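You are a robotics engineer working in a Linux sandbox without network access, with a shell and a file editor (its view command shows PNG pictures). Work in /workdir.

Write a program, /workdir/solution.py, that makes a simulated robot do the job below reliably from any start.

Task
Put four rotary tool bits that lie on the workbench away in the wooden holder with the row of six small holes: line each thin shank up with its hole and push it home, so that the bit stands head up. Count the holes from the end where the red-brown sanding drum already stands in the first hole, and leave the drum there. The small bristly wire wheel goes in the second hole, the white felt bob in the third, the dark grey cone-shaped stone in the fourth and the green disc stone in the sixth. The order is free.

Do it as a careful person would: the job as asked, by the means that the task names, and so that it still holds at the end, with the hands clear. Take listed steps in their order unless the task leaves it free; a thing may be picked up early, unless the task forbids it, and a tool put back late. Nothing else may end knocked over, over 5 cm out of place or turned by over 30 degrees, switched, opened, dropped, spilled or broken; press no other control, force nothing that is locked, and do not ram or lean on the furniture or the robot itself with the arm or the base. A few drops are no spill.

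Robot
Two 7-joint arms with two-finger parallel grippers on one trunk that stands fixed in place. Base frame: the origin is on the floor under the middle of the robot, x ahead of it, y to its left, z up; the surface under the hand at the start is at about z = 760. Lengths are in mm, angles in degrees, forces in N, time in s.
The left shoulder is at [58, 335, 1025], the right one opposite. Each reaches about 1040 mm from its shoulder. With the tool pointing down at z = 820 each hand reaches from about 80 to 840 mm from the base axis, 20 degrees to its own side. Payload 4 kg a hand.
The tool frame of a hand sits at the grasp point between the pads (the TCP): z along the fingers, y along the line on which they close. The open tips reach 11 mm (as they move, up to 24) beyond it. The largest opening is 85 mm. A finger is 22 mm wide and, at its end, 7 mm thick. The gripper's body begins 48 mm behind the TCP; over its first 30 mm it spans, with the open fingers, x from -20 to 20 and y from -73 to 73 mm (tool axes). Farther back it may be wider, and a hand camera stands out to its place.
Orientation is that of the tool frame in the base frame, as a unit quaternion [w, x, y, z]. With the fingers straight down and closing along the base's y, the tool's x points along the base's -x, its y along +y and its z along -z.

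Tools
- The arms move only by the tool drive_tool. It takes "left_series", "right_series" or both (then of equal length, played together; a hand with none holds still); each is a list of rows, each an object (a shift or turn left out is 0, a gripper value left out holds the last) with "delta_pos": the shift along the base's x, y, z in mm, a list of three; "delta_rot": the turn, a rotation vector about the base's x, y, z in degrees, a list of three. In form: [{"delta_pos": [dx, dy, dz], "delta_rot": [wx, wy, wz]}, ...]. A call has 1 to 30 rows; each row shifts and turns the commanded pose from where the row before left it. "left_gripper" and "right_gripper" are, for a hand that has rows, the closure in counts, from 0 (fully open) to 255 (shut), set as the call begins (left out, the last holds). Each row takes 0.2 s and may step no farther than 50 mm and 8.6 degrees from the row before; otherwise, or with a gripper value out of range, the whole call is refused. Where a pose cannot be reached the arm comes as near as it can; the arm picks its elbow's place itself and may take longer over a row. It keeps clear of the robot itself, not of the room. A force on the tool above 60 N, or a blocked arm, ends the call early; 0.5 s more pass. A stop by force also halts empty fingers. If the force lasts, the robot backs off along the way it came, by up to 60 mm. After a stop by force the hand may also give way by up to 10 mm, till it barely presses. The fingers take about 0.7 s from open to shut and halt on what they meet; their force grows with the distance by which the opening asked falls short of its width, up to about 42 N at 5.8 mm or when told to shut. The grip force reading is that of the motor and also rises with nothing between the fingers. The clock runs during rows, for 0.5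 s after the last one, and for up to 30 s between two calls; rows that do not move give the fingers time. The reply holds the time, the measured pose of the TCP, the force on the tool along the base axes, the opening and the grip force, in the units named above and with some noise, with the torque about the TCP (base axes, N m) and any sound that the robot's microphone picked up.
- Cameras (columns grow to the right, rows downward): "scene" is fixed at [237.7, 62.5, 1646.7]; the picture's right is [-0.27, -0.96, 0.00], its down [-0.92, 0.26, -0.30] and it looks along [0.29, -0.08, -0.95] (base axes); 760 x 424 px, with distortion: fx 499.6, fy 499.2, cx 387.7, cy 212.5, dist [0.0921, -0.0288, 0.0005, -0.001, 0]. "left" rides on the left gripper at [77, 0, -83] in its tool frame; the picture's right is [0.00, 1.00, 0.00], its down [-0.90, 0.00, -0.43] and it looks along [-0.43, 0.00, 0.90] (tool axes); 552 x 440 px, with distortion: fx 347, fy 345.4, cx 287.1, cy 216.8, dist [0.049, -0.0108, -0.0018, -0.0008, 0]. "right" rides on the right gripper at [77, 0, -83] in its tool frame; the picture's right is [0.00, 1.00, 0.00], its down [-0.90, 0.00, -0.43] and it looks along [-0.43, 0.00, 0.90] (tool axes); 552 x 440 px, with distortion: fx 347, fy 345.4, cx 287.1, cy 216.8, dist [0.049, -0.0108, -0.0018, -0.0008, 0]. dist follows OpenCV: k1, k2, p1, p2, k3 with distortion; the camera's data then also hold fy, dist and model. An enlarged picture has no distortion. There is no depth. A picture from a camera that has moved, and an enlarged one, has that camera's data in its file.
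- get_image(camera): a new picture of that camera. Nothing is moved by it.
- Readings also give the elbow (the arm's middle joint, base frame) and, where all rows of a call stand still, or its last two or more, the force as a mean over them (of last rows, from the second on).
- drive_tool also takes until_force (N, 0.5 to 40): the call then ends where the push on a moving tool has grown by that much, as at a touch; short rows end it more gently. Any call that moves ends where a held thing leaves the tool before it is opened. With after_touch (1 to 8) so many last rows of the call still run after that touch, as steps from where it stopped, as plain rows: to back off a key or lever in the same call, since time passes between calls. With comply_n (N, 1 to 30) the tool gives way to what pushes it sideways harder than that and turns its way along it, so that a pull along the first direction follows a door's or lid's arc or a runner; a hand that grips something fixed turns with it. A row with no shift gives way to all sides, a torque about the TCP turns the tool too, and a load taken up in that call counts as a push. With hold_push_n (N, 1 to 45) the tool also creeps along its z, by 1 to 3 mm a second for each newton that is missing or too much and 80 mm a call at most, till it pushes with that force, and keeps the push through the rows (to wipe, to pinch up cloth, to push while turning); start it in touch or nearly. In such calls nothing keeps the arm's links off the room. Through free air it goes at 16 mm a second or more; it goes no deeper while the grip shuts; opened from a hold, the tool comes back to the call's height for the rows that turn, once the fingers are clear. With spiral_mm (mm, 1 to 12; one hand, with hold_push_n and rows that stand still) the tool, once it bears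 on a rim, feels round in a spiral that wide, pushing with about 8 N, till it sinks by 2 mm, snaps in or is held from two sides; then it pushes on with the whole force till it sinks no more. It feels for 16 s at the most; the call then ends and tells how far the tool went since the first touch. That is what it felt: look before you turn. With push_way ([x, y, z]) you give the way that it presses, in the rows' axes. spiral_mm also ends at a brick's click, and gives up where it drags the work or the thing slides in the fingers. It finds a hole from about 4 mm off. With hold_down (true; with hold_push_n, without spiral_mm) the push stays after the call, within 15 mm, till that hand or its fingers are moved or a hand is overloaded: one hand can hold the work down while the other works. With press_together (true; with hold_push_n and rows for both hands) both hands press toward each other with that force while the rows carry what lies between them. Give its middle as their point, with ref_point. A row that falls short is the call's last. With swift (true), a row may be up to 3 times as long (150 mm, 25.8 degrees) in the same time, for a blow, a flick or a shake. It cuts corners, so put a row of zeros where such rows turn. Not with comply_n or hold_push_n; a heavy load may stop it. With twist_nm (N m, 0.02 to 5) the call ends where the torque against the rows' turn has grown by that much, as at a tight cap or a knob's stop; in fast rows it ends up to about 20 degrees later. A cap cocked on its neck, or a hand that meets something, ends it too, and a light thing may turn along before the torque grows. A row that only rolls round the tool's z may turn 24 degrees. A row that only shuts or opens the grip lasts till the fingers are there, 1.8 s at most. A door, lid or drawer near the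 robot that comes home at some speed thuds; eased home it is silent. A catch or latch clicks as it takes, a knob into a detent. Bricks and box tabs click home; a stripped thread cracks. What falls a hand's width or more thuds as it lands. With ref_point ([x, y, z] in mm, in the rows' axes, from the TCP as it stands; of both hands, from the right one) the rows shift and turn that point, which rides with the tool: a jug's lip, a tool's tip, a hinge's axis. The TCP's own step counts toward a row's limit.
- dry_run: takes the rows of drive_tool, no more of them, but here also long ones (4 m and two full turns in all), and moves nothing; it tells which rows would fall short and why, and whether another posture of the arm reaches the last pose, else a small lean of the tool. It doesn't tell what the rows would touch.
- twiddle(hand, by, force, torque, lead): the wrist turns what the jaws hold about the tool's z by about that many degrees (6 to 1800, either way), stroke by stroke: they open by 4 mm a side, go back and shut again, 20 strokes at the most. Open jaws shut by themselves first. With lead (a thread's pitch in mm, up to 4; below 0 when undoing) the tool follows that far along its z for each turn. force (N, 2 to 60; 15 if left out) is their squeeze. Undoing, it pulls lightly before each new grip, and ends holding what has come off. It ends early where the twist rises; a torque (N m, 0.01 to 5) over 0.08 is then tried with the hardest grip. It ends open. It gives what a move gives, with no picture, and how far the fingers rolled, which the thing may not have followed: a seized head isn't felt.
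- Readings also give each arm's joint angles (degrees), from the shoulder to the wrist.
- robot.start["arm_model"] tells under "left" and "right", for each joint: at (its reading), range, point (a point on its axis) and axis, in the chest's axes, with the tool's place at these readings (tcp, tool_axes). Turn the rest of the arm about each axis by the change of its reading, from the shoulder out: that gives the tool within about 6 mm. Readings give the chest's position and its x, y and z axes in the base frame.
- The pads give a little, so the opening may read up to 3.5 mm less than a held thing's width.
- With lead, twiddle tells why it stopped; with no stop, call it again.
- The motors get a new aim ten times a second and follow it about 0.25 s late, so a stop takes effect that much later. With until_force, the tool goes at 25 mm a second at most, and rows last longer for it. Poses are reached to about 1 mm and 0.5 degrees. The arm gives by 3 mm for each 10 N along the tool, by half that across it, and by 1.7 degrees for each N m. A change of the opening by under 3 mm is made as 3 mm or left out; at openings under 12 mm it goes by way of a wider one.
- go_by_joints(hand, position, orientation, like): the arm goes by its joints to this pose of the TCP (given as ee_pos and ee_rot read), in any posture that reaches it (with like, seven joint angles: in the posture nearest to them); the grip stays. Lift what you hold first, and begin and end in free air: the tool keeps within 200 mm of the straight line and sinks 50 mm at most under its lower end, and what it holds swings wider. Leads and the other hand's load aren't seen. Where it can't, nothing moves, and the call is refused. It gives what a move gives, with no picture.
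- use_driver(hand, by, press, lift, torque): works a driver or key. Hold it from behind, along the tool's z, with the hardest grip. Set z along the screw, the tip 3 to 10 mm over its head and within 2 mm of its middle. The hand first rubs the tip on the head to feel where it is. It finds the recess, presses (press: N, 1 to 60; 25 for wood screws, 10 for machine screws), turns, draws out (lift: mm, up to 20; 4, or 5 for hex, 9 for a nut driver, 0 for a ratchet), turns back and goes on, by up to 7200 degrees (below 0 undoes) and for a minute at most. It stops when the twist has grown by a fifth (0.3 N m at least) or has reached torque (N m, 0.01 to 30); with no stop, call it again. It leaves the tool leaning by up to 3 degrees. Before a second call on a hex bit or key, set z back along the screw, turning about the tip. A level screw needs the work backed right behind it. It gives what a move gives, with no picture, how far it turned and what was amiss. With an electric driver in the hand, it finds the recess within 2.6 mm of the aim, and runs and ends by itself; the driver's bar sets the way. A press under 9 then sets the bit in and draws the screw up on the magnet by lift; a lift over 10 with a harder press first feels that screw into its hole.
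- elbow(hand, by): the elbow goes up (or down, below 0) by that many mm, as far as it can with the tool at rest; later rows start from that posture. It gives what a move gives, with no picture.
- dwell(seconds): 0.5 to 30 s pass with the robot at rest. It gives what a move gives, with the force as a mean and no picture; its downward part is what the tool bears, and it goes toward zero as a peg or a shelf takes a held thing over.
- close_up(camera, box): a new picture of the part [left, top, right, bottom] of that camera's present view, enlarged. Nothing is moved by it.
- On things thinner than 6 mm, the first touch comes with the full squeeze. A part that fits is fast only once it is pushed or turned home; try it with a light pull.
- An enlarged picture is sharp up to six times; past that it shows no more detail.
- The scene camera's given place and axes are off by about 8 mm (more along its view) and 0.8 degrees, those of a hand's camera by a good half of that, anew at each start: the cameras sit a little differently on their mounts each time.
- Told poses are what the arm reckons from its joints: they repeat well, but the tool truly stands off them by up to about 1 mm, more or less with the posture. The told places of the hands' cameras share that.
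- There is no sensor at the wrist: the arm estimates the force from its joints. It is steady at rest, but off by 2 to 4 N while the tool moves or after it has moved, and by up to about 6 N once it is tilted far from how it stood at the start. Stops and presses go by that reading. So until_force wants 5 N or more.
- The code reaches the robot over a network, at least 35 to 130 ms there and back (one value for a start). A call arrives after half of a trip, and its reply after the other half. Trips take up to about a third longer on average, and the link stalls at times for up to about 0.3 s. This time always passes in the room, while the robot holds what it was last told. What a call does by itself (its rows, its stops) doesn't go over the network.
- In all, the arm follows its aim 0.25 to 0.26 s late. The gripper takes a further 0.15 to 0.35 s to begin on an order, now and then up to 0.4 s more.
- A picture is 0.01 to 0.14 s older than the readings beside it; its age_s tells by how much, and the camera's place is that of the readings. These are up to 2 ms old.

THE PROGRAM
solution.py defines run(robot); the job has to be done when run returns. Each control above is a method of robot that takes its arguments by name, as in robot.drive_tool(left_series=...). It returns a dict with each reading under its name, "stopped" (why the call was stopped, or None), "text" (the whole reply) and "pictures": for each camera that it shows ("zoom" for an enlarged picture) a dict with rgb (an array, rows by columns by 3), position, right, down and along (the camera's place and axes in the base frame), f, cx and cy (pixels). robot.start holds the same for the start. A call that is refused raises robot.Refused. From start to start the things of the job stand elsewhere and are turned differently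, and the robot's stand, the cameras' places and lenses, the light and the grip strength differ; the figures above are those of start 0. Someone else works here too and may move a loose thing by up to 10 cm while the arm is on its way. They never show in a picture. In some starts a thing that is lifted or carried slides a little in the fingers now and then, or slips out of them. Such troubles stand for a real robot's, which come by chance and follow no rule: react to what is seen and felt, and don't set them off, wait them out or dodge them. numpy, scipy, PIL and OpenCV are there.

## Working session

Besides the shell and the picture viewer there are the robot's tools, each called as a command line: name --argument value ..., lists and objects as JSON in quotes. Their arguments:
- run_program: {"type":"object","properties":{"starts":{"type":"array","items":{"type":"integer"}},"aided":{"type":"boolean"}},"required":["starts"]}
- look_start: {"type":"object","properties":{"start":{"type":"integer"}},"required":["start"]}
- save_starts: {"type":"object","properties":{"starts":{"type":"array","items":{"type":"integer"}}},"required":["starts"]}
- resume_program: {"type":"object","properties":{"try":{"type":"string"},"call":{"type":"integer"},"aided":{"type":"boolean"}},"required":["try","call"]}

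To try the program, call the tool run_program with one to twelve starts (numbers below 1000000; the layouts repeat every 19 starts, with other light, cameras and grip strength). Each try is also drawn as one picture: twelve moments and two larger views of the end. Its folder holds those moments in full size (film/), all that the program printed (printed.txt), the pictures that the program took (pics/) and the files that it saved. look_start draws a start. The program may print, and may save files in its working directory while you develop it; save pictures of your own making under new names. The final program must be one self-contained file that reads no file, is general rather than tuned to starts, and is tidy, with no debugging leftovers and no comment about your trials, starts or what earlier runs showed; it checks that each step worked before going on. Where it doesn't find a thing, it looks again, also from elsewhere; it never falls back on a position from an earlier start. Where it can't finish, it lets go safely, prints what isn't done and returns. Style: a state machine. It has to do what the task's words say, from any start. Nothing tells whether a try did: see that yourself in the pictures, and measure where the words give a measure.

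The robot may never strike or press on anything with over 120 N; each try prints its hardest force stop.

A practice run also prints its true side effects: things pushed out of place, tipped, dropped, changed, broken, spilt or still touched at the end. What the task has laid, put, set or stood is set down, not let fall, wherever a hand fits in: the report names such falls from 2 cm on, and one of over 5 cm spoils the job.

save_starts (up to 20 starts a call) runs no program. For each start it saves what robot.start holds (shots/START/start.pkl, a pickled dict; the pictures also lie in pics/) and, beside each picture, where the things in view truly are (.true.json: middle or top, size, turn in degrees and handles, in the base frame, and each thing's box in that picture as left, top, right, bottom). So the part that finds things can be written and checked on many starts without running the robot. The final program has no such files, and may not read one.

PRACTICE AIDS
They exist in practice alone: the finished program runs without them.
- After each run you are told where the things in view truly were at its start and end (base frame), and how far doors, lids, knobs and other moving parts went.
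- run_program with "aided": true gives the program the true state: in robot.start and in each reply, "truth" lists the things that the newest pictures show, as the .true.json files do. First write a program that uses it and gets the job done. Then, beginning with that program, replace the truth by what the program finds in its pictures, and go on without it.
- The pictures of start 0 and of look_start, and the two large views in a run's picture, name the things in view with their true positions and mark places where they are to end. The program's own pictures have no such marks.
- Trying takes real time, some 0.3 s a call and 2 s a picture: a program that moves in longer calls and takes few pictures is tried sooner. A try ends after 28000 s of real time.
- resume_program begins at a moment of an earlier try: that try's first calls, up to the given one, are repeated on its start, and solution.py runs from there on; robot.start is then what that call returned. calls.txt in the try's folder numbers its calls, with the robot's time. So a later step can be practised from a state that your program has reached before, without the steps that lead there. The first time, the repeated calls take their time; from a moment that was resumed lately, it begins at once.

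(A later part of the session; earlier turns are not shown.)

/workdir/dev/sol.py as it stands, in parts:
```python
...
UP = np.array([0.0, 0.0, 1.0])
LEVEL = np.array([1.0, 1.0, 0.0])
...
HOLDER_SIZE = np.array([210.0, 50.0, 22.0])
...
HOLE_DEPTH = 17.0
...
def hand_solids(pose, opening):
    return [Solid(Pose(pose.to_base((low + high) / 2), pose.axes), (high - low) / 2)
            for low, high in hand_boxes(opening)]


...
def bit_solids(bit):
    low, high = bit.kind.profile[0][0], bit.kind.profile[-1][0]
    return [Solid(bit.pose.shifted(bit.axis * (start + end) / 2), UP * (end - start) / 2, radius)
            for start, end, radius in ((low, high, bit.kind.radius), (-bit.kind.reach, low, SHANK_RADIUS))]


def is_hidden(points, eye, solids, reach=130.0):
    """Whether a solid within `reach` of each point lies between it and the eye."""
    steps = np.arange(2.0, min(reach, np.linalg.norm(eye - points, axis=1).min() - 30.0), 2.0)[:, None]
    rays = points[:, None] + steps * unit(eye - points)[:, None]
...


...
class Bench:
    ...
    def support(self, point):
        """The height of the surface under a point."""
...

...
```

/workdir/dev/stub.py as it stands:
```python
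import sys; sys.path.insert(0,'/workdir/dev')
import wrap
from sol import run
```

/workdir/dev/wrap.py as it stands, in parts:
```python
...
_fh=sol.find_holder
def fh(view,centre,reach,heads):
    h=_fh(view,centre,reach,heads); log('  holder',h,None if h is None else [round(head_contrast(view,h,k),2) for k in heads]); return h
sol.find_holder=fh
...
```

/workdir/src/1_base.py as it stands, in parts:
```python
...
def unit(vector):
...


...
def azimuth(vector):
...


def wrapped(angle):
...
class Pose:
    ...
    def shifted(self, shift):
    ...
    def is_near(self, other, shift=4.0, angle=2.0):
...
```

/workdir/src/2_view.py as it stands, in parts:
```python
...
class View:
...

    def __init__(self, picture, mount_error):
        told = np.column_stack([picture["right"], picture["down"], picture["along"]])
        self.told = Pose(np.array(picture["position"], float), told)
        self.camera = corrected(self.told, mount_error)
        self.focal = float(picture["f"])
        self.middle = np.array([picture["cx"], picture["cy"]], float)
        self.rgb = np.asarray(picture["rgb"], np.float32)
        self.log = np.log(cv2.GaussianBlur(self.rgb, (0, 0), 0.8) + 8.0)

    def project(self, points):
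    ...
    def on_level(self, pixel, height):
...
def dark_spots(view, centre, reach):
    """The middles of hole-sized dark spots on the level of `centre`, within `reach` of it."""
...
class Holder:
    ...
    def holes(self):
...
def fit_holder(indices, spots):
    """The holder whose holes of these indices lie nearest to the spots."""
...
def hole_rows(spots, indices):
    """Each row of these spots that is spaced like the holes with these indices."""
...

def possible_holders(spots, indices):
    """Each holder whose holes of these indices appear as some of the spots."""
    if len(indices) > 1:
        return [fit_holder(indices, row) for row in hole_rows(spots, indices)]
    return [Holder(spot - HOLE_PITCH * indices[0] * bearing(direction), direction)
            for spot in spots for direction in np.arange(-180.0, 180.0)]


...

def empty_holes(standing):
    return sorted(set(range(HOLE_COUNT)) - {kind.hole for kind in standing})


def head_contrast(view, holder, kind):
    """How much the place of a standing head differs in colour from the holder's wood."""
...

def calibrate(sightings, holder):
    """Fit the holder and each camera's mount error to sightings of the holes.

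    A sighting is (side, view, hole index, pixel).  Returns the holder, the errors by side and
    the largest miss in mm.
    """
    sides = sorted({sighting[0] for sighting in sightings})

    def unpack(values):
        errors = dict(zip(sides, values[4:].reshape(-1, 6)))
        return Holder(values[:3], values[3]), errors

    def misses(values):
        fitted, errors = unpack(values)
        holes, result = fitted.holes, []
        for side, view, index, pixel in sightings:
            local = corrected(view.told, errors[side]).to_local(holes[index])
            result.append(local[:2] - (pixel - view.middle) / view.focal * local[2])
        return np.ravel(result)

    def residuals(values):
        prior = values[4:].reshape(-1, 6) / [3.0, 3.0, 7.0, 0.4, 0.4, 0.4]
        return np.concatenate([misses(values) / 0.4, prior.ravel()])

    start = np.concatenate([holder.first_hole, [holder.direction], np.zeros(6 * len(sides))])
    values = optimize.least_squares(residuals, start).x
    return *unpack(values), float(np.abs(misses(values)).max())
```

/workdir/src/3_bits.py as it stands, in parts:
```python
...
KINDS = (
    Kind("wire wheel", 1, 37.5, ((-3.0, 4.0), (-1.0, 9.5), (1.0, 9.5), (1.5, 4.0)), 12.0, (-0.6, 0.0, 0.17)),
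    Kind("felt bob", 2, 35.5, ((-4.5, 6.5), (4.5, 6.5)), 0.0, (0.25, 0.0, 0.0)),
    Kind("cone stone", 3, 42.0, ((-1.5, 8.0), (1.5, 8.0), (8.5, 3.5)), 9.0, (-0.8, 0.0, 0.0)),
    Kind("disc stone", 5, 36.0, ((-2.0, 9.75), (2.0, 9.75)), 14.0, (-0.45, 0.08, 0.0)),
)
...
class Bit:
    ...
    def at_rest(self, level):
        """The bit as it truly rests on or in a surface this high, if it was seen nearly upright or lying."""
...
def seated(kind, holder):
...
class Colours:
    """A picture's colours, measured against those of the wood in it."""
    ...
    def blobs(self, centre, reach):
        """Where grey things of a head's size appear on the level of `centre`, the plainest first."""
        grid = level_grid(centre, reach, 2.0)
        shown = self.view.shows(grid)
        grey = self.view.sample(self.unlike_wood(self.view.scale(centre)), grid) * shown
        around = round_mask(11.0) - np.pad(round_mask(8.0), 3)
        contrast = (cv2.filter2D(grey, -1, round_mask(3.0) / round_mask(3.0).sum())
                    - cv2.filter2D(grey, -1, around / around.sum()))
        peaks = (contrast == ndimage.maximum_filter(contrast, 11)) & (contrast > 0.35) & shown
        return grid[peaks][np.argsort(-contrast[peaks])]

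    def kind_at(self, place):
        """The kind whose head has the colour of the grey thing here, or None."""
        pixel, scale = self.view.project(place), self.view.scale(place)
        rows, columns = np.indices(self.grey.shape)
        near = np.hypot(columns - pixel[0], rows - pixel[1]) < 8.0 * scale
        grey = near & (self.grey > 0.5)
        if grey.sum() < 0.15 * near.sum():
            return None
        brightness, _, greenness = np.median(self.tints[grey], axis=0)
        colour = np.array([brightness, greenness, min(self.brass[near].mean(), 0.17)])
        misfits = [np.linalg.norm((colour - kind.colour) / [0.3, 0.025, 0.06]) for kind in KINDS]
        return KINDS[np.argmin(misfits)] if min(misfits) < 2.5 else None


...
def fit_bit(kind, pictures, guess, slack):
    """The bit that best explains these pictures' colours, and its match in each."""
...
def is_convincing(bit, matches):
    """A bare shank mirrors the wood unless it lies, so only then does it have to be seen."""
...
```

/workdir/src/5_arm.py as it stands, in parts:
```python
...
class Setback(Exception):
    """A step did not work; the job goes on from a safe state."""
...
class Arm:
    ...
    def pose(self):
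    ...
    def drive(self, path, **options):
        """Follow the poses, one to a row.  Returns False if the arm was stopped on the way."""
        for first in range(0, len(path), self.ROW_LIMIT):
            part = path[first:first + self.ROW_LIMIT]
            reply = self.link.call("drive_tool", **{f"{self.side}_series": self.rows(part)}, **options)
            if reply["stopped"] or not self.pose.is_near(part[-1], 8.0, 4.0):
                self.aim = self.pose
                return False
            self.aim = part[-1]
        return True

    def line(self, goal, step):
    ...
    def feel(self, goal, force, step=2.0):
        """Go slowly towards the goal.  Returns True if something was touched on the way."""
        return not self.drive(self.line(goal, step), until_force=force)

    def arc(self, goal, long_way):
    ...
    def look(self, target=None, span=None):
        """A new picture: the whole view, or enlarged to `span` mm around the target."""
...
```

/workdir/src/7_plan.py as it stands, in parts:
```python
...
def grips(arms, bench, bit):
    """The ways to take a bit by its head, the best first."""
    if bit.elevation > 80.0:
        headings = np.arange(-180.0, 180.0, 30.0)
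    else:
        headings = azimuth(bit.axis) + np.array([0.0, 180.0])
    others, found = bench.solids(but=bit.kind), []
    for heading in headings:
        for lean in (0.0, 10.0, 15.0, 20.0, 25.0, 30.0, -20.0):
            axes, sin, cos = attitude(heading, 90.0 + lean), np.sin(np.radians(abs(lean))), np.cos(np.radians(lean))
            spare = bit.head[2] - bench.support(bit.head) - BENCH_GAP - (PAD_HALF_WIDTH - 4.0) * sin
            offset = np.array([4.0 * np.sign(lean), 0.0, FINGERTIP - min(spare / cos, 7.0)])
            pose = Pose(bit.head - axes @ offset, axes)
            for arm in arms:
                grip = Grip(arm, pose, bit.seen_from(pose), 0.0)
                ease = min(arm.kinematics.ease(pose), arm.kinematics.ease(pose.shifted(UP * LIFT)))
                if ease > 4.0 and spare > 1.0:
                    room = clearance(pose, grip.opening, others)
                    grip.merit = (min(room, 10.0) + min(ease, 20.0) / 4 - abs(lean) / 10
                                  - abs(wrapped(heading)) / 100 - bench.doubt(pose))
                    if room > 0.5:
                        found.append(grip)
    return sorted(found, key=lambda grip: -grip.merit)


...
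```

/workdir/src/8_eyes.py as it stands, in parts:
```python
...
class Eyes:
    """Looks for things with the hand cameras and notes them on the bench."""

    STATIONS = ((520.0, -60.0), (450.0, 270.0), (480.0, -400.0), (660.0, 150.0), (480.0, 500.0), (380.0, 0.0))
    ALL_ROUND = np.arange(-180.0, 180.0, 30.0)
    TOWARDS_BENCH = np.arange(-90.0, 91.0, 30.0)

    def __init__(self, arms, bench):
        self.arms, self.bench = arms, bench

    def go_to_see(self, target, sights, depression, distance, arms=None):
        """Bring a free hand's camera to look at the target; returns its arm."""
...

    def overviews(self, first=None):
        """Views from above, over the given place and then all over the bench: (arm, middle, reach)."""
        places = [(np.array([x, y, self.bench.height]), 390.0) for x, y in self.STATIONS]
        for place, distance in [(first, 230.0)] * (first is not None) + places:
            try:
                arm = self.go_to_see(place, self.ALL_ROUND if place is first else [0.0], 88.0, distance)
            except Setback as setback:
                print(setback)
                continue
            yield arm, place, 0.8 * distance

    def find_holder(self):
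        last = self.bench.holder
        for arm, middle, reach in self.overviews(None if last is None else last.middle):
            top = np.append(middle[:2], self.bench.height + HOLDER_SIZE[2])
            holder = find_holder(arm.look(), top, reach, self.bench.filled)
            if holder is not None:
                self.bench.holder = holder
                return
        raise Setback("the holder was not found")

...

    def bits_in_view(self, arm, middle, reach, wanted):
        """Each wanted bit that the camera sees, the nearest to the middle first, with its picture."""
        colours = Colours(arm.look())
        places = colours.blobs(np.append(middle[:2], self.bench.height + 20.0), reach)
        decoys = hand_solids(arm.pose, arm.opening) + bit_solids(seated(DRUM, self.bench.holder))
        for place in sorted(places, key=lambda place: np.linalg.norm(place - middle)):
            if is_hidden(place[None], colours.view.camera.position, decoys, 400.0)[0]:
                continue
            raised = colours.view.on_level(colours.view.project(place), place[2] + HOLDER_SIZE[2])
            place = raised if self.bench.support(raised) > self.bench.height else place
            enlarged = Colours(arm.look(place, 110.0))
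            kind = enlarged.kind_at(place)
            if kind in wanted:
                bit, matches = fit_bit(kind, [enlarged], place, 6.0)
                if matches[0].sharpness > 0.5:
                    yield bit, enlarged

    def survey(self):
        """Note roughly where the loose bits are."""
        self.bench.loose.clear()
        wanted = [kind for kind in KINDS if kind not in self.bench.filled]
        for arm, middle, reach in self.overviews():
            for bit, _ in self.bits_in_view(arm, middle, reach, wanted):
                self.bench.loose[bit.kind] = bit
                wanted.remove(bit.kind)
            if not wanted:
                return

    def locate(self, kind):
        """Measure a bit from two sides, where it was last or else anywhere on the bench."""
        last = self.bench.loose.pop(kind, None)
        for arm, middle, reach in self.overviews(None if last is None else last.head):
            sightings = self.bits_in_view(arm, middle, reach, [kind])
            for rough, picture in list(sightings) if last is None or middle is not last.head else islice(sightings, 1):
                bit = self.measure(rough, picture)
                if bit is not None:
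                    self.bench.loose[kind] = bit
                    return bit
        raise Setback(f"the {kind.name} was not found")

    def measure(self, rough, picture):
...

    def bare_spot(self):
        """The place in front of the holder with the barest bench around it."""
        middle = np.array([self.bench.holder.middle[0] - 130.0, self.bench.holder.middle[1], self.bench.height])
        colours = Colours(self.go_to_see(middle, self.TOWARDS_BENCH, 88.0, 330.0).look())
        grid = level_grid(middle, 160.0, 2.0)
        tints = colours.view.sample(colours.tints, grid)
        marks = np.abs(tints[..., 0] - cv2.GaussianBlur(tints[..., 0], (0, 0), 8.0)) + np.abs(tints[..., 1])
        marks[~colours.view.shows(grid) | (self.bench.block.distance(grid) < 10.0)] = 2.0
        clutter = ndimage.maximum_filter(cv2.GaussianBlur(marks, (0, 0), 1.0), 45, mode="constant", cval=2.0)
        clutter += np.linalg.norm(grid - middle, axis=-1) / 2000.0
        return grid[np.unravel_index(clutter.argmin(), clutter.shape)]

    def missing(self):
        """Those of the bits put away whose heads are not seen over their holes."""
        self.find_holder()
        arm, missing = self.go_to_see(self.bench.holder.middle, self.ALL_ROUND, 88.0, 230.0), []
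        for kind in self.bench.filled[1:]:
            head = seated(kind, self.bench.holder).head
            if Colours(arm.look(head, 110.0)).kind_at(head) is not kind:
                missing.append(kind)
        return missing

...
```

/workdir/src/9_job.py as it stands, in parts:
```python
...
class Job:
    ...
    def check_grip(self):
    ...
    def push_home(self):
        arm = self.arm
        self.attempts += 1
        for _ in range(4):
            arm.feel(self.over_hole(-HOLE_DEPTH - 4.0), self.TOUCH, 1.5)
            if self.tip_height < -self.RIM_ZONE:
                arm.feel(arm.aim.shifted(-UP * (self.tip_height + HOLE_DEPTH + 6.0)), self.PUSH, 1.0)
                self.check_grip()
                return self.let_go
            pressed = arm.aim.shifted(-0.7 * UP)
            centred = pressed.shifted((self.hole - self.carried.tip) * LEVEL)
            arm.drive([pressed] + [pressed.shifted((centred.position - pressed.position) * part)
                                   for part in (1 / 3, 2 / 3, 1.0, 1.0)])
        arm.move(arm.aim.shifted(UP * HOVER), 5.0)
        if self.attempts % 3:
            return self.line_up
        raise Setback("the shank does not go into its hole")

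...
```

resume_program --try "017_start2" --call 176

```text
start 2: the program ran to its end; ended at 247 s after 11 calls; force stops 0; side effects: none; picture: runs/018_start2/film.png
truly, at the start (base frame, mm): wire brush wheel middle [586.0, 14.0, 779.0], turned -109.0 degrees; bit holder second hole top [640.0, 98.0, 765.0], turned -90.0 degrees; felt polishing bob middle [520.0, 70.0, 766.0], turned 0.0 degrees; bit holder third hole top [640.0, 66.0, 765.0], turned -90.0 degrees; cone grinding stone middle [555.0, -50.0, 765.0], turned -90.0 degrees; bit holder fourth hole top [640.0, 34.0, 765.0], turned -90.0 degrees; disc grinding stone middle [598.0, -170.0, 766.0], turned -90.0 degrees; bit holder sixth hole top [640.0, -30.0, 765.0], turned -90.0 degrees; wood scrap middle [705.0, -270.0, 769.0], turned -70.0 degrees; engraving burr middle [529.0, -450.0, 762.0], turned -90.0 degrees; drill bit middle [571.0, -460.0, 761.0], turned -90.0 degrees; bit holder middle [640.0, 50.0, 771.0], turned -90.0 degrees; sanding drum middle [640.0, 130.0, 786.0], turned -90.0 degrees; pine offcut middle [710.0, -410.0, 769.0], turned -87.0 degrees; depth guide thumb screw middle [839.0, -152.0, 819.0], turned to 0.0 degrees (shut 0.0, open 180.0); shaft lock button middle [832.0, -124.0, 806.0], slid to -0.0 (shut 0.0, open 3.0)
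truly, at the end (base frame, mm): wire brush wheel middle [639.0, 99.0, 784.0], turned -18.0 degrees; bit holder second hole top [640.0, 98.0, 765.0], turned -90.0 degrees; felt polishing bob middle [640.0, 66.0, 785.0], turned -166.0 degrees; bit holder third hole top [640.0, 66.0, 765.0], turned -90.0 degrees; cone grinding stone middle [555.0, -50.0, 765.0], turned -90.0 degrees; bit holder fourth hole top [640.0, 34.0, 765.0], turned -90.0 degrees; disc grinding stone middle [598.0, -170.0, 766.0], turned -90.0 degrees; bit holder sixth hole top [640.0, -30.0, 765.0], turned -90.0 degrees; bit holder middle [640.0, 50.0, 771.0], turned -90.0 degrees; sanding drum middle [640.0, 130.0, 786.0], turned -90.0 degrees; rotary tool speed dial middle [804.0, -11.0, 816.0], turned to 120.0 degrees (shut 0.0, open 180.0); rotary tool power switch middle [812.0, -44.0, 815.0], slid to 0.0 (shut 0.0, open 13.0); rotary tool middle [813.0, -47.0, 786.0], turned -166.0 degrees; shaft lock button middle [832.0, -124.0, 806.0], slid to -0.0 (shut 0.0, open 3.0); depth guide middle [839.0, -150.0, 789.0], turned -166.0 degrees; depth guide thumb screw middle [839.0, -152.0, 819.0], turned to 0.0 degrees (shut 0.0, open 180.0)
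truly, parts that move: depth guide thumb screw turns from 0 (shut) to 180 (open) degrees: 0 at the start, 0 to 0 on the way, 0 at the end; shaft lock button slides from 0 (shut) to 3 (open) mm: -0 at the start, -0 to -0 on the way, -0 at the end; rotary tool power switch slides from 0 (shut) to 13 (open) mm: 0 at the start, 0 to 0 on the way, 0 at the end; rotary tool speed dial turns from 0 (shut) to 180 (open) degrees: 120 at the start, 120 to 120 on the way, 120 at the end
ap: 11.5
right_finger_force: 29.1
right_joint angles: [-19.0, 90.7, -73.3, 72.7, 18.1, 35.0, 81.8]
right_elbow: [455.0, -476.0,
-8.280000000000001 {'until_force': 12} [639.7, 45.9, 809.0] [0.1, 1.5, 11.5] None | time: 234.9 left_ee_pos: [546.0, 93.3, 879.7] left_ee_rot: [0.343, 0.122, 0.93, -0.043] left_contact_force: [3.7, 2.1, -2.1] left_ft_torque: [-0.15, 0.1, -0.04]
0 {} [639.9, 46.0, 809.0] [0.4, 1.8, 11.4] None | time: 236.1 left_ee_pos: [546.0, 93.3, 879.7] left_ee_rot: [0.343, 0.122, 0.93, -0.043] left_contact_force: [3.7, 2.1, -2.2] left_mean force: [3.7, 2.08, -2.13]
0 {'right_gripper': 180} [639.9, 45.9, 808.9] [1.6, 2.4, 0.3] None | time: 237.6 left_ee_pos: [546.3, 93.3, 879.6] left_ee_rot: [0.343, 0.122, 0.93, -0.043] left_contact_force: [4.0, 1.8, -2.1] left_mean force: [3.95, 1.83, -2.07
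0 {} [639.9, 45.9, 809.1] [1.6, 2.2, 0.2] None | time: 238.8 left_ee_pos: [546.2, 93.3, 879.6] left_ee_rot: [0.343, 0.122, 0.93, -0.043] left_contact_force: [4.0, 1.8, -2.1] left_mean force: [3.94, 1.8, -2.07]
0 {} [639.9, 45.9, 809.0] [1.7, 2.5, 0.3] None | time: 239.9 left_ee_pos: [546.2, 93.3, 879.6] left_ee_rot: [0.343, 0.122, 0.93, -0.043] left_contact_force: [4.0, 1.8, -2.1] left_mean force: [3.97, 1.8, -2.04]
2 {} [638.9, 45.9, 803.5] [1.9, 2.2, 0.4] None | time: 241.1 left_ee_pos: [546.3, 93.3, 879.6] left_ee_rot: [0.343, 0.122, 0.93, -0.043] left_contact_force: [4.0, 1.8, -2.1] left_mean force: [4.01, 1.79, -2.06
2 {} [638.8, 45.8, 805.1] [1.7, 1.9, -0.3] None | time: 242.3 left_ee_pos: [546.2, 93.3, 879.6] left_ee_rot: [0.343, 0.122, 0.93, -0.043] left_contact_force: [3.9, 1.8, -2.0] left_mean force: [3.98, 1.81, -2.08
2 {} [638.8, 45.9, 807.1] [1.6, 2.0, -1.2] None | time: 243.4 left_ee_pos: [546.3, 93.3, 879.6] left_ee_rot: [0.343, 0.122, 0.93, -0.043] left_contact_force: [4.0, 1.8, -2.1] left_mean force: [3.98, 1.81, -2.09
2 {} [638.7, 46.1, 809.1] [1.6, 2.0, -1.9] None | time: 244.6 left_ee_pos: [546.3, 93.3, 879.6] left_ee_rot: [0.343, 0.122, 0.93, -0.043] left_contact_force: [3.9, 1.8, -2.1] left_mean force: [3.98, 1.81, -2.09
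2 {} [638.8, 46.0, 811.2] [1.2, 1.8, -1.8] None | time: 245.7 left_ee_pos: [546.3, 93.3, 879.6] left_ee_rot: [0.343, 0.122, 0.93, -0.043] left_contact_force: [3.9, 1.8, -2.1] left_mean force: [3.98, 1.81, -2.13
20 {} [639.2, 45.4, 831.1] [0.9, 1.4, -2.0] None | time: 247.1 left_ee_pos: [546.2, 93.3, 879.6] left_ee_rot: [0.343, 0.122, 0.93, -0.043] left_contact_force: [4.0, 1.9, -2.1] left_mean force: [3.96, 1.84, -2.15
```

```bash
cd /workdir && cp dev/stub.py solution.py && python - <<'EOF'
def sub(path, old, new, count=1):
    s=open(path).read(); assert s.count(old)>=1, (path, old[:60]); open(path,'w').write(s.replace(old,new,count))
# arm
sub('src/5_arm.py','is_near(part[-1], 8.0, 4.0)','is_near(part[-1], 12.0, 5.0)')
sub('src/5_arm.py','''        """Go slowly towards the goal.  Returns True if something was touched on the way."""
        return not self.drive(self.line(goal, step), until_force=force)
''','''        """Go slowly towards the goal.  Returns True if the hand met something, on which it then barely presses."""
        way = unit(goal.position - self.aim.position)
        if not self.drive(self.line(goal, step), until_force=force):
            return True
        shortfall = (goal.position - self.pose.position) @ way
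        if shortfall > 2.0:
            self.drive([goal.shifted(-shortfall * way)])
        return shortfall > 2.0
''')
# holder
s=open('src/2_view.py').read()
a=s.index('def possible_holders'); b=s.index('def empty_holes')
s=s[:a]+'''def find_holder(view, centre, reach, standing, last):
    """The holder as a row of dark spots and the heads of the bits that stand in it; None if it is
    not seen.  One hole may be covered; where that leaves no row, only the last place is checked."""
    spots, empty = dark_spots(view, centre, reach), empty_holes(standing)
    for count in (len(empty), len(empty) - 1):
        if count > 1:
            holders = [fit_holder(indices, row) for indices in combinations(empty, count)
                       for row in hole_rows(spots, indices)]
        else:
            shifts = [spot - last.holes[index] for spot in spots for index in empty]
            holders = [Holder(last.first_hole + shift, last.direction)
                       for shift in shifts if np.linalg.norm(shift) < 6.0]
        marks = [min(head_contrast(view, holder, kind) for kind in standing) for holder in holders]
        if max(marks, default=0.0) > 0.25:
            return holders[np.argmax(marks)]
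    return None


'''+s[b:]
open('src/2_view.py','w').write(s)
sub('dev/wrap.py','''def fh(view,centre,reach,heads):
    h=_fh(view,centre,reach,heads);''','''def fh(view,centre,reach,heads,last):
    h=_fh(view,centre,reach,heads,last);''')
sub('src/3_bits.py','''- cv2.filter2D(grey, -1, around / around.sum()))''','''- 1.5 * cv2.filter2D(grey, -1, around / around.sum()))''')
sub('src/3_bits.py','(contrast > 0.35)','(contrast > 0.3)')
sub('src/3_bits.py','if grey.sum() < 0.15 * near.sum():','if grey.sum() <= 0.15 * near.sum():')
sub('src/7_plan.py','abs(wrapped(heading)) / 100','abs(wrapped(heading - 180.0)) / 40')
sub('src/7_plan.py','''    """The ways to take a bit by its head, the best first."""''','''    """The ways to take a bit by its head, the best first; the camera should look towards the bench."""''')

s=open('src/8_eyes.py').read()
a=s.index('    STATIONS'); b=s.index('    def __init__')
s=s[:a]+'''    # Places to look at, each with the depression of the view.  A head that stands at the bench's front edge
    # has wood behind it only in a view that slants away from the robot.
    FROM_ABOVE = tuple((600.0, y, 88.0) for y in (50.0, -250.0, 350.0, -480.0))
    FROM_THE_FRONT = tuple((450.0, y, 62.0) for y in (-40.0, 280.0, -360.0, 540.0))
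    ALL_ROUND = np.arange(-180.0, 180.0, 30.0)
    ASKEW = np.array([-50.0, -40.0, -30.0, 30.0, 40.0, 50.0])

'''+s[b:]
a=s.index('    def overviews'); b=s.index('    def calibrate')
s=s[:a]+'''    def overviews(self, stations, first=None):
        """Go through the views of these stations, after a first one: yields (arm, middle, reach)."""
        views = [(np.array([x, y, self.bench.height]), [0.0], depression, 390.0) for x, y, depression in stations]
        for view in views if first is None else [first] + views:
            with suppress(Setback):
                yield self.go_to_see(*view), view[0], view[-1]

    def across_holder(self):
        holder = self.bench.holder
        return holder.middle, holder.direction + np.array([-110.0, -90.0, -70.0, 70.0, 90.0, 110.0]), 88.0, 250.0

    def find_holder(self):
        last = self.bench.holder
        for arm, middle, reach in self.overviews(self.FROM_ABOVE + self.FROM_THE_FRONT, last and self.across_holder()):
            top = middle * LEVEL + UP * (self.bench.height + HOLDER_SIZE[2])
            holder = find_holder(arm.look(), top, 0.8 * reach, self.bench.filled, last)
            if holder is not None:
                self.bench.holder = holder
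                return arm
        raise Setback("the holder was not found")

'''+s[b:]
a=s.index('    def bits_in_view'); b=s.index('    def bare_spot')
s=s[:a]+'''    def bits_in_view(self, arm, middle, reach, wanted):
        """Each wanted bit that the camera sees, the nearest to the middle first, with its picture."""
        colours = Colours(arm.look())
        places = colours.blobs(middle * LEVEL + UP * (self.bench.height + 20.0), reach)
        decoys = hand_solids(arm.pose, arm.opening)
        decoys += [bit_solids(seated(kind, self.bench.holder))[0] for kind in self.bench.filled]
        for place in sorted(places, key=lambda place: np.linalg.norm(place - middle)):
            if not wanted or is_hidden(place[None], colours.view.camera.position, decoys, 400.0)[0]:
                continue
            raised = colours.view.on_level(colours.view.project(place), place[2] + HOLDER_SIZE[2])
            place = raised if self.bench.support(raised) > self.bench.height else place
            enlarged = Colours(arm.look(place, 110.0))
            kind = enlarged.kind_at(place)
            if kind in wanted:
                bit, matches = fit_bit(kind, [enlarged], place, 6.0)
                if matches[0].sharpness > 0.5:
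                    yield bit, enlarged

    def survey(self):
        """Note roughly where the loose bits are."""
        wanted = list(KINDS)
        for arm, middle, reach in self.overviews(self.FROM_THE_FRONT):
            for bit, _ in self.bits_in_view(arm, middle, reach, wanted):
                self.bench.loose[bit.kind] = bit
                wanted.remove(bit.kind)
            if not wanted:
                return

    def locate(self, kind):
        """Measure a bit from two sides, where it was last or else anywhere on the bench."""
        last = self.bench.loose.pop(kind, None)
        first = last and (last.head, self.ASKEW, 62.0, 220.0)
        for arm, middle, reach in self.overviews(self.FROM_THE_FRONT + self.FROM_ABOVE, first):
            sightings = self.bits_in_view(arm, middle, reach, [kind])
            for rough, picture in list(islice(sightings, 1 if first and middle is last.head else 3)):
                with suppress(Setback):
                    self.bench.loose[kind] = self.measure(rough, picture)
                    return self.bench.loose[kind]
        raise Setback(f"the {kind.name} was not found")

    def measure(self, rough, picture):
        if np.linalg.norm(rough.head - picture.view.camera.position) > 280.0:
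            picture = Colours(self.go_to_see(rough.head, self.ASKEW, 62.0, 220.0).look(rough.head, 130.0))
            rough, _ = fit_bit(rough.kind, [picture], rough.head, 18.0)
        sight = azimuth(rough.head - picture.view.camera.position)
        apart = np.copysign([70.0, 80.0, 90.0], sight)
        for sights, depression in ((sight - apart, 58.0), (self.ALL_ROUND, 88.0), (sight + apart, 58.0)):
            with suppress(Setback):
                second = Colours(self.go_to_see(rough.head, sights, depression, 220.0).look(rough.head, 110.0))
                bit, matches = fit_bit(rough.kind, [picture, second], rough.head, 18.0)
                if is_convincing(bit, matches) and bit.kind in (picture.kind_at(bit.head), second.kind_at(bit.head)):
                    return bit.at_rest(self.bench.support(bit.head))
        raise Setback(f"that is not the {rough.kind.name}")

'''+s[b:]
s=s.replace("self.TOWARDS_BENCH, 88.0, 330.0","self.ALL_ROUND, 88.0, 330.0")
s=s.replace('''        self.find_holder()
        arm, missing = self.go_to_see(self.bench.holder.middle, self.ALL_ROUND, 88.0, 230.0), []
''','''        arm, missing = self.go_to_see(*self.across_holder()), []
''')
s=s.replace('''                self.bench.holder = holder
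                return arm
''','''                self.bench.holder = holder
                return
''')
open('src/8_eyes.py','w').write(s)

sub('src/9_job.py','''                arm.feel(arm.aim.shifted(-UP * (self.tip_height + HOLE_DEPTH + 6.0)), self.PUSH, 1.0)
                self.check_grip()
''','''                any(arm.feel(arm.aim.shifted(-6.0 * UP), self.PUSH, 1.0) for _ in range(3))
''')
EOF
bash dev/build.sh; cd dev; python t7.py > /tmp/t7.txt; grep -c "NO PLAN" /tmp/t7.txt; grep wheel /tmp/t7.txt | cut -c1-150
```

```text
0
0 wire wheel left [-180.   90.] [-0.  0. 17.] ins [90. 90.] room 13.7 [([-175.0, 120.0], 27, 24), ([-120.0, 146.0], 24, 28)] 1.5s
1 wire wheel left [-150.   90.] [-0.  0. 17.] ins [90. 90.] room 13.7 [([-120.0, 146.0], 22, 24), ([-60.0, 120.0], 21, 23)] 1.9s
2 wire wheel left [-180.   90.] [-0.  0. 17.] ins [90. 90.] room 13.7 [([-175.0, 120.0], 24, 22), ([-120.0, 146.0], 26, 30)] 1.5s
3 wire wheel left [-150.   90.] [-0.  0. 17.] ins [90. 90.] room 13.7 [([-175.0, 120.0], 27, 24), ([-120.0, 146.0], 25, 24)] 1.6s
4 wire wheel left [-180.   90.] [-0.  0. 17.] ins [90. 90.] room 13.7 [([-120.0, 146.0], 22, 24), ([-60.0, 120.0], 21, 23)] 1.9s
5 wire wheel left [150.  90.] [-0.  0. 17.] ins [90. 90.] room 13.7 [([-175.0, 120.0], 27, 24), ([-120.0, 146.0], 25, 24)] 1.3s
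6 wire wheel left [-150.   90.] [-0.  0. 17.] ins [90. 90.] room 13.7 [([-120.0, 146.0], 24, 23), ([-60.0, 120.0], 16, 22)] 1.6s
7 wire wheel left [-150.   90.] [-0.  0. 17.] ins [90. 90.] room 13.7 [([-120.0, 146.0], 24, 23), ([-60.0, 120.0], 15, 22)] 1.7s
8 wire wheel left [150.  90.] [-0.  0. 17.] ins [90. 90.] room 13.7 [([-175.0, 120.0], 27, 24), ([-120.0, 146.0], 25, 23)] 1.4s
9 wire wheel right [-180.   90.] [-0.  0. 17.] ins [90. 90.] room 13.7 [([140.0, 120.0], 11, 16), ([-175.0, 120.0], 20, 12)] 1.8s
10 wire wheel right [-180.   90.] [-0.  0. 17.] ins [90. 90.] room 13.7 [([140.0, 120.0], 11, 15), ([-175.0, 120.0], 20, 12)] 1.8s
11 wire wheel left [-180.   90.] [-0.  0. 17.] ins [90. 90.] room 13.7 [([-175.0, 120.0], 27, 24), ([-120.0, 146.0], 25, 24)] 1.7s
12 wire wheel left [-150.   90.] [-0.  0. 17.] ins [90. 90.] room 13.7 [([-175.0, 120.0], 22, 20), ([-120.0, 146.0], 28, 32)] 1.5s
13 wire wheel left [-180.   90.] [-0.  0. 17.] ins [90. 90.] room 13.7 [([-120.0, 146.0], 24, 23), ([-60.0, 120.0], 15, 21)] 1.8s
14 wire wheel left [-150.   90.] [-0.  0. 17.] ins [90. 90.] room 13.7 [([-175.0, 120.0], 24, 22), ([-120.0, 146.0], 26, 30)] 1.5s
15 wire wheel left [-150.   90.] [-0.  0. 17.] ins [90. 90.] room 13.7 [([-175.0, 120.0], 22, 20), ([-120.0, 146.0], 28, 32)] 1.5s
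16 wire wheel left [-150.   90.] [-0.  0. 17.] ins [90. 90.] room 13.7 [([-120.0, 130.0], 18, 22), ([-60.0, 146.0], 24, 14)] 2.0s
17 wire wheel left [-150.   90.] [-0.  0. 17.] ins [90. 90.] room 13.7 [([-120.0, 146.0], 19, 15), ([-60.0, 146.0], 23, 17)] 1.9s
18 wire wheel left [150.  90.] [-0.  0. 17.] ins [90. 90.] room 13.7 [([-120.0, 146.0], 19, 15), ([-60.0, 146.0], 24, 17)] 1.4s
```

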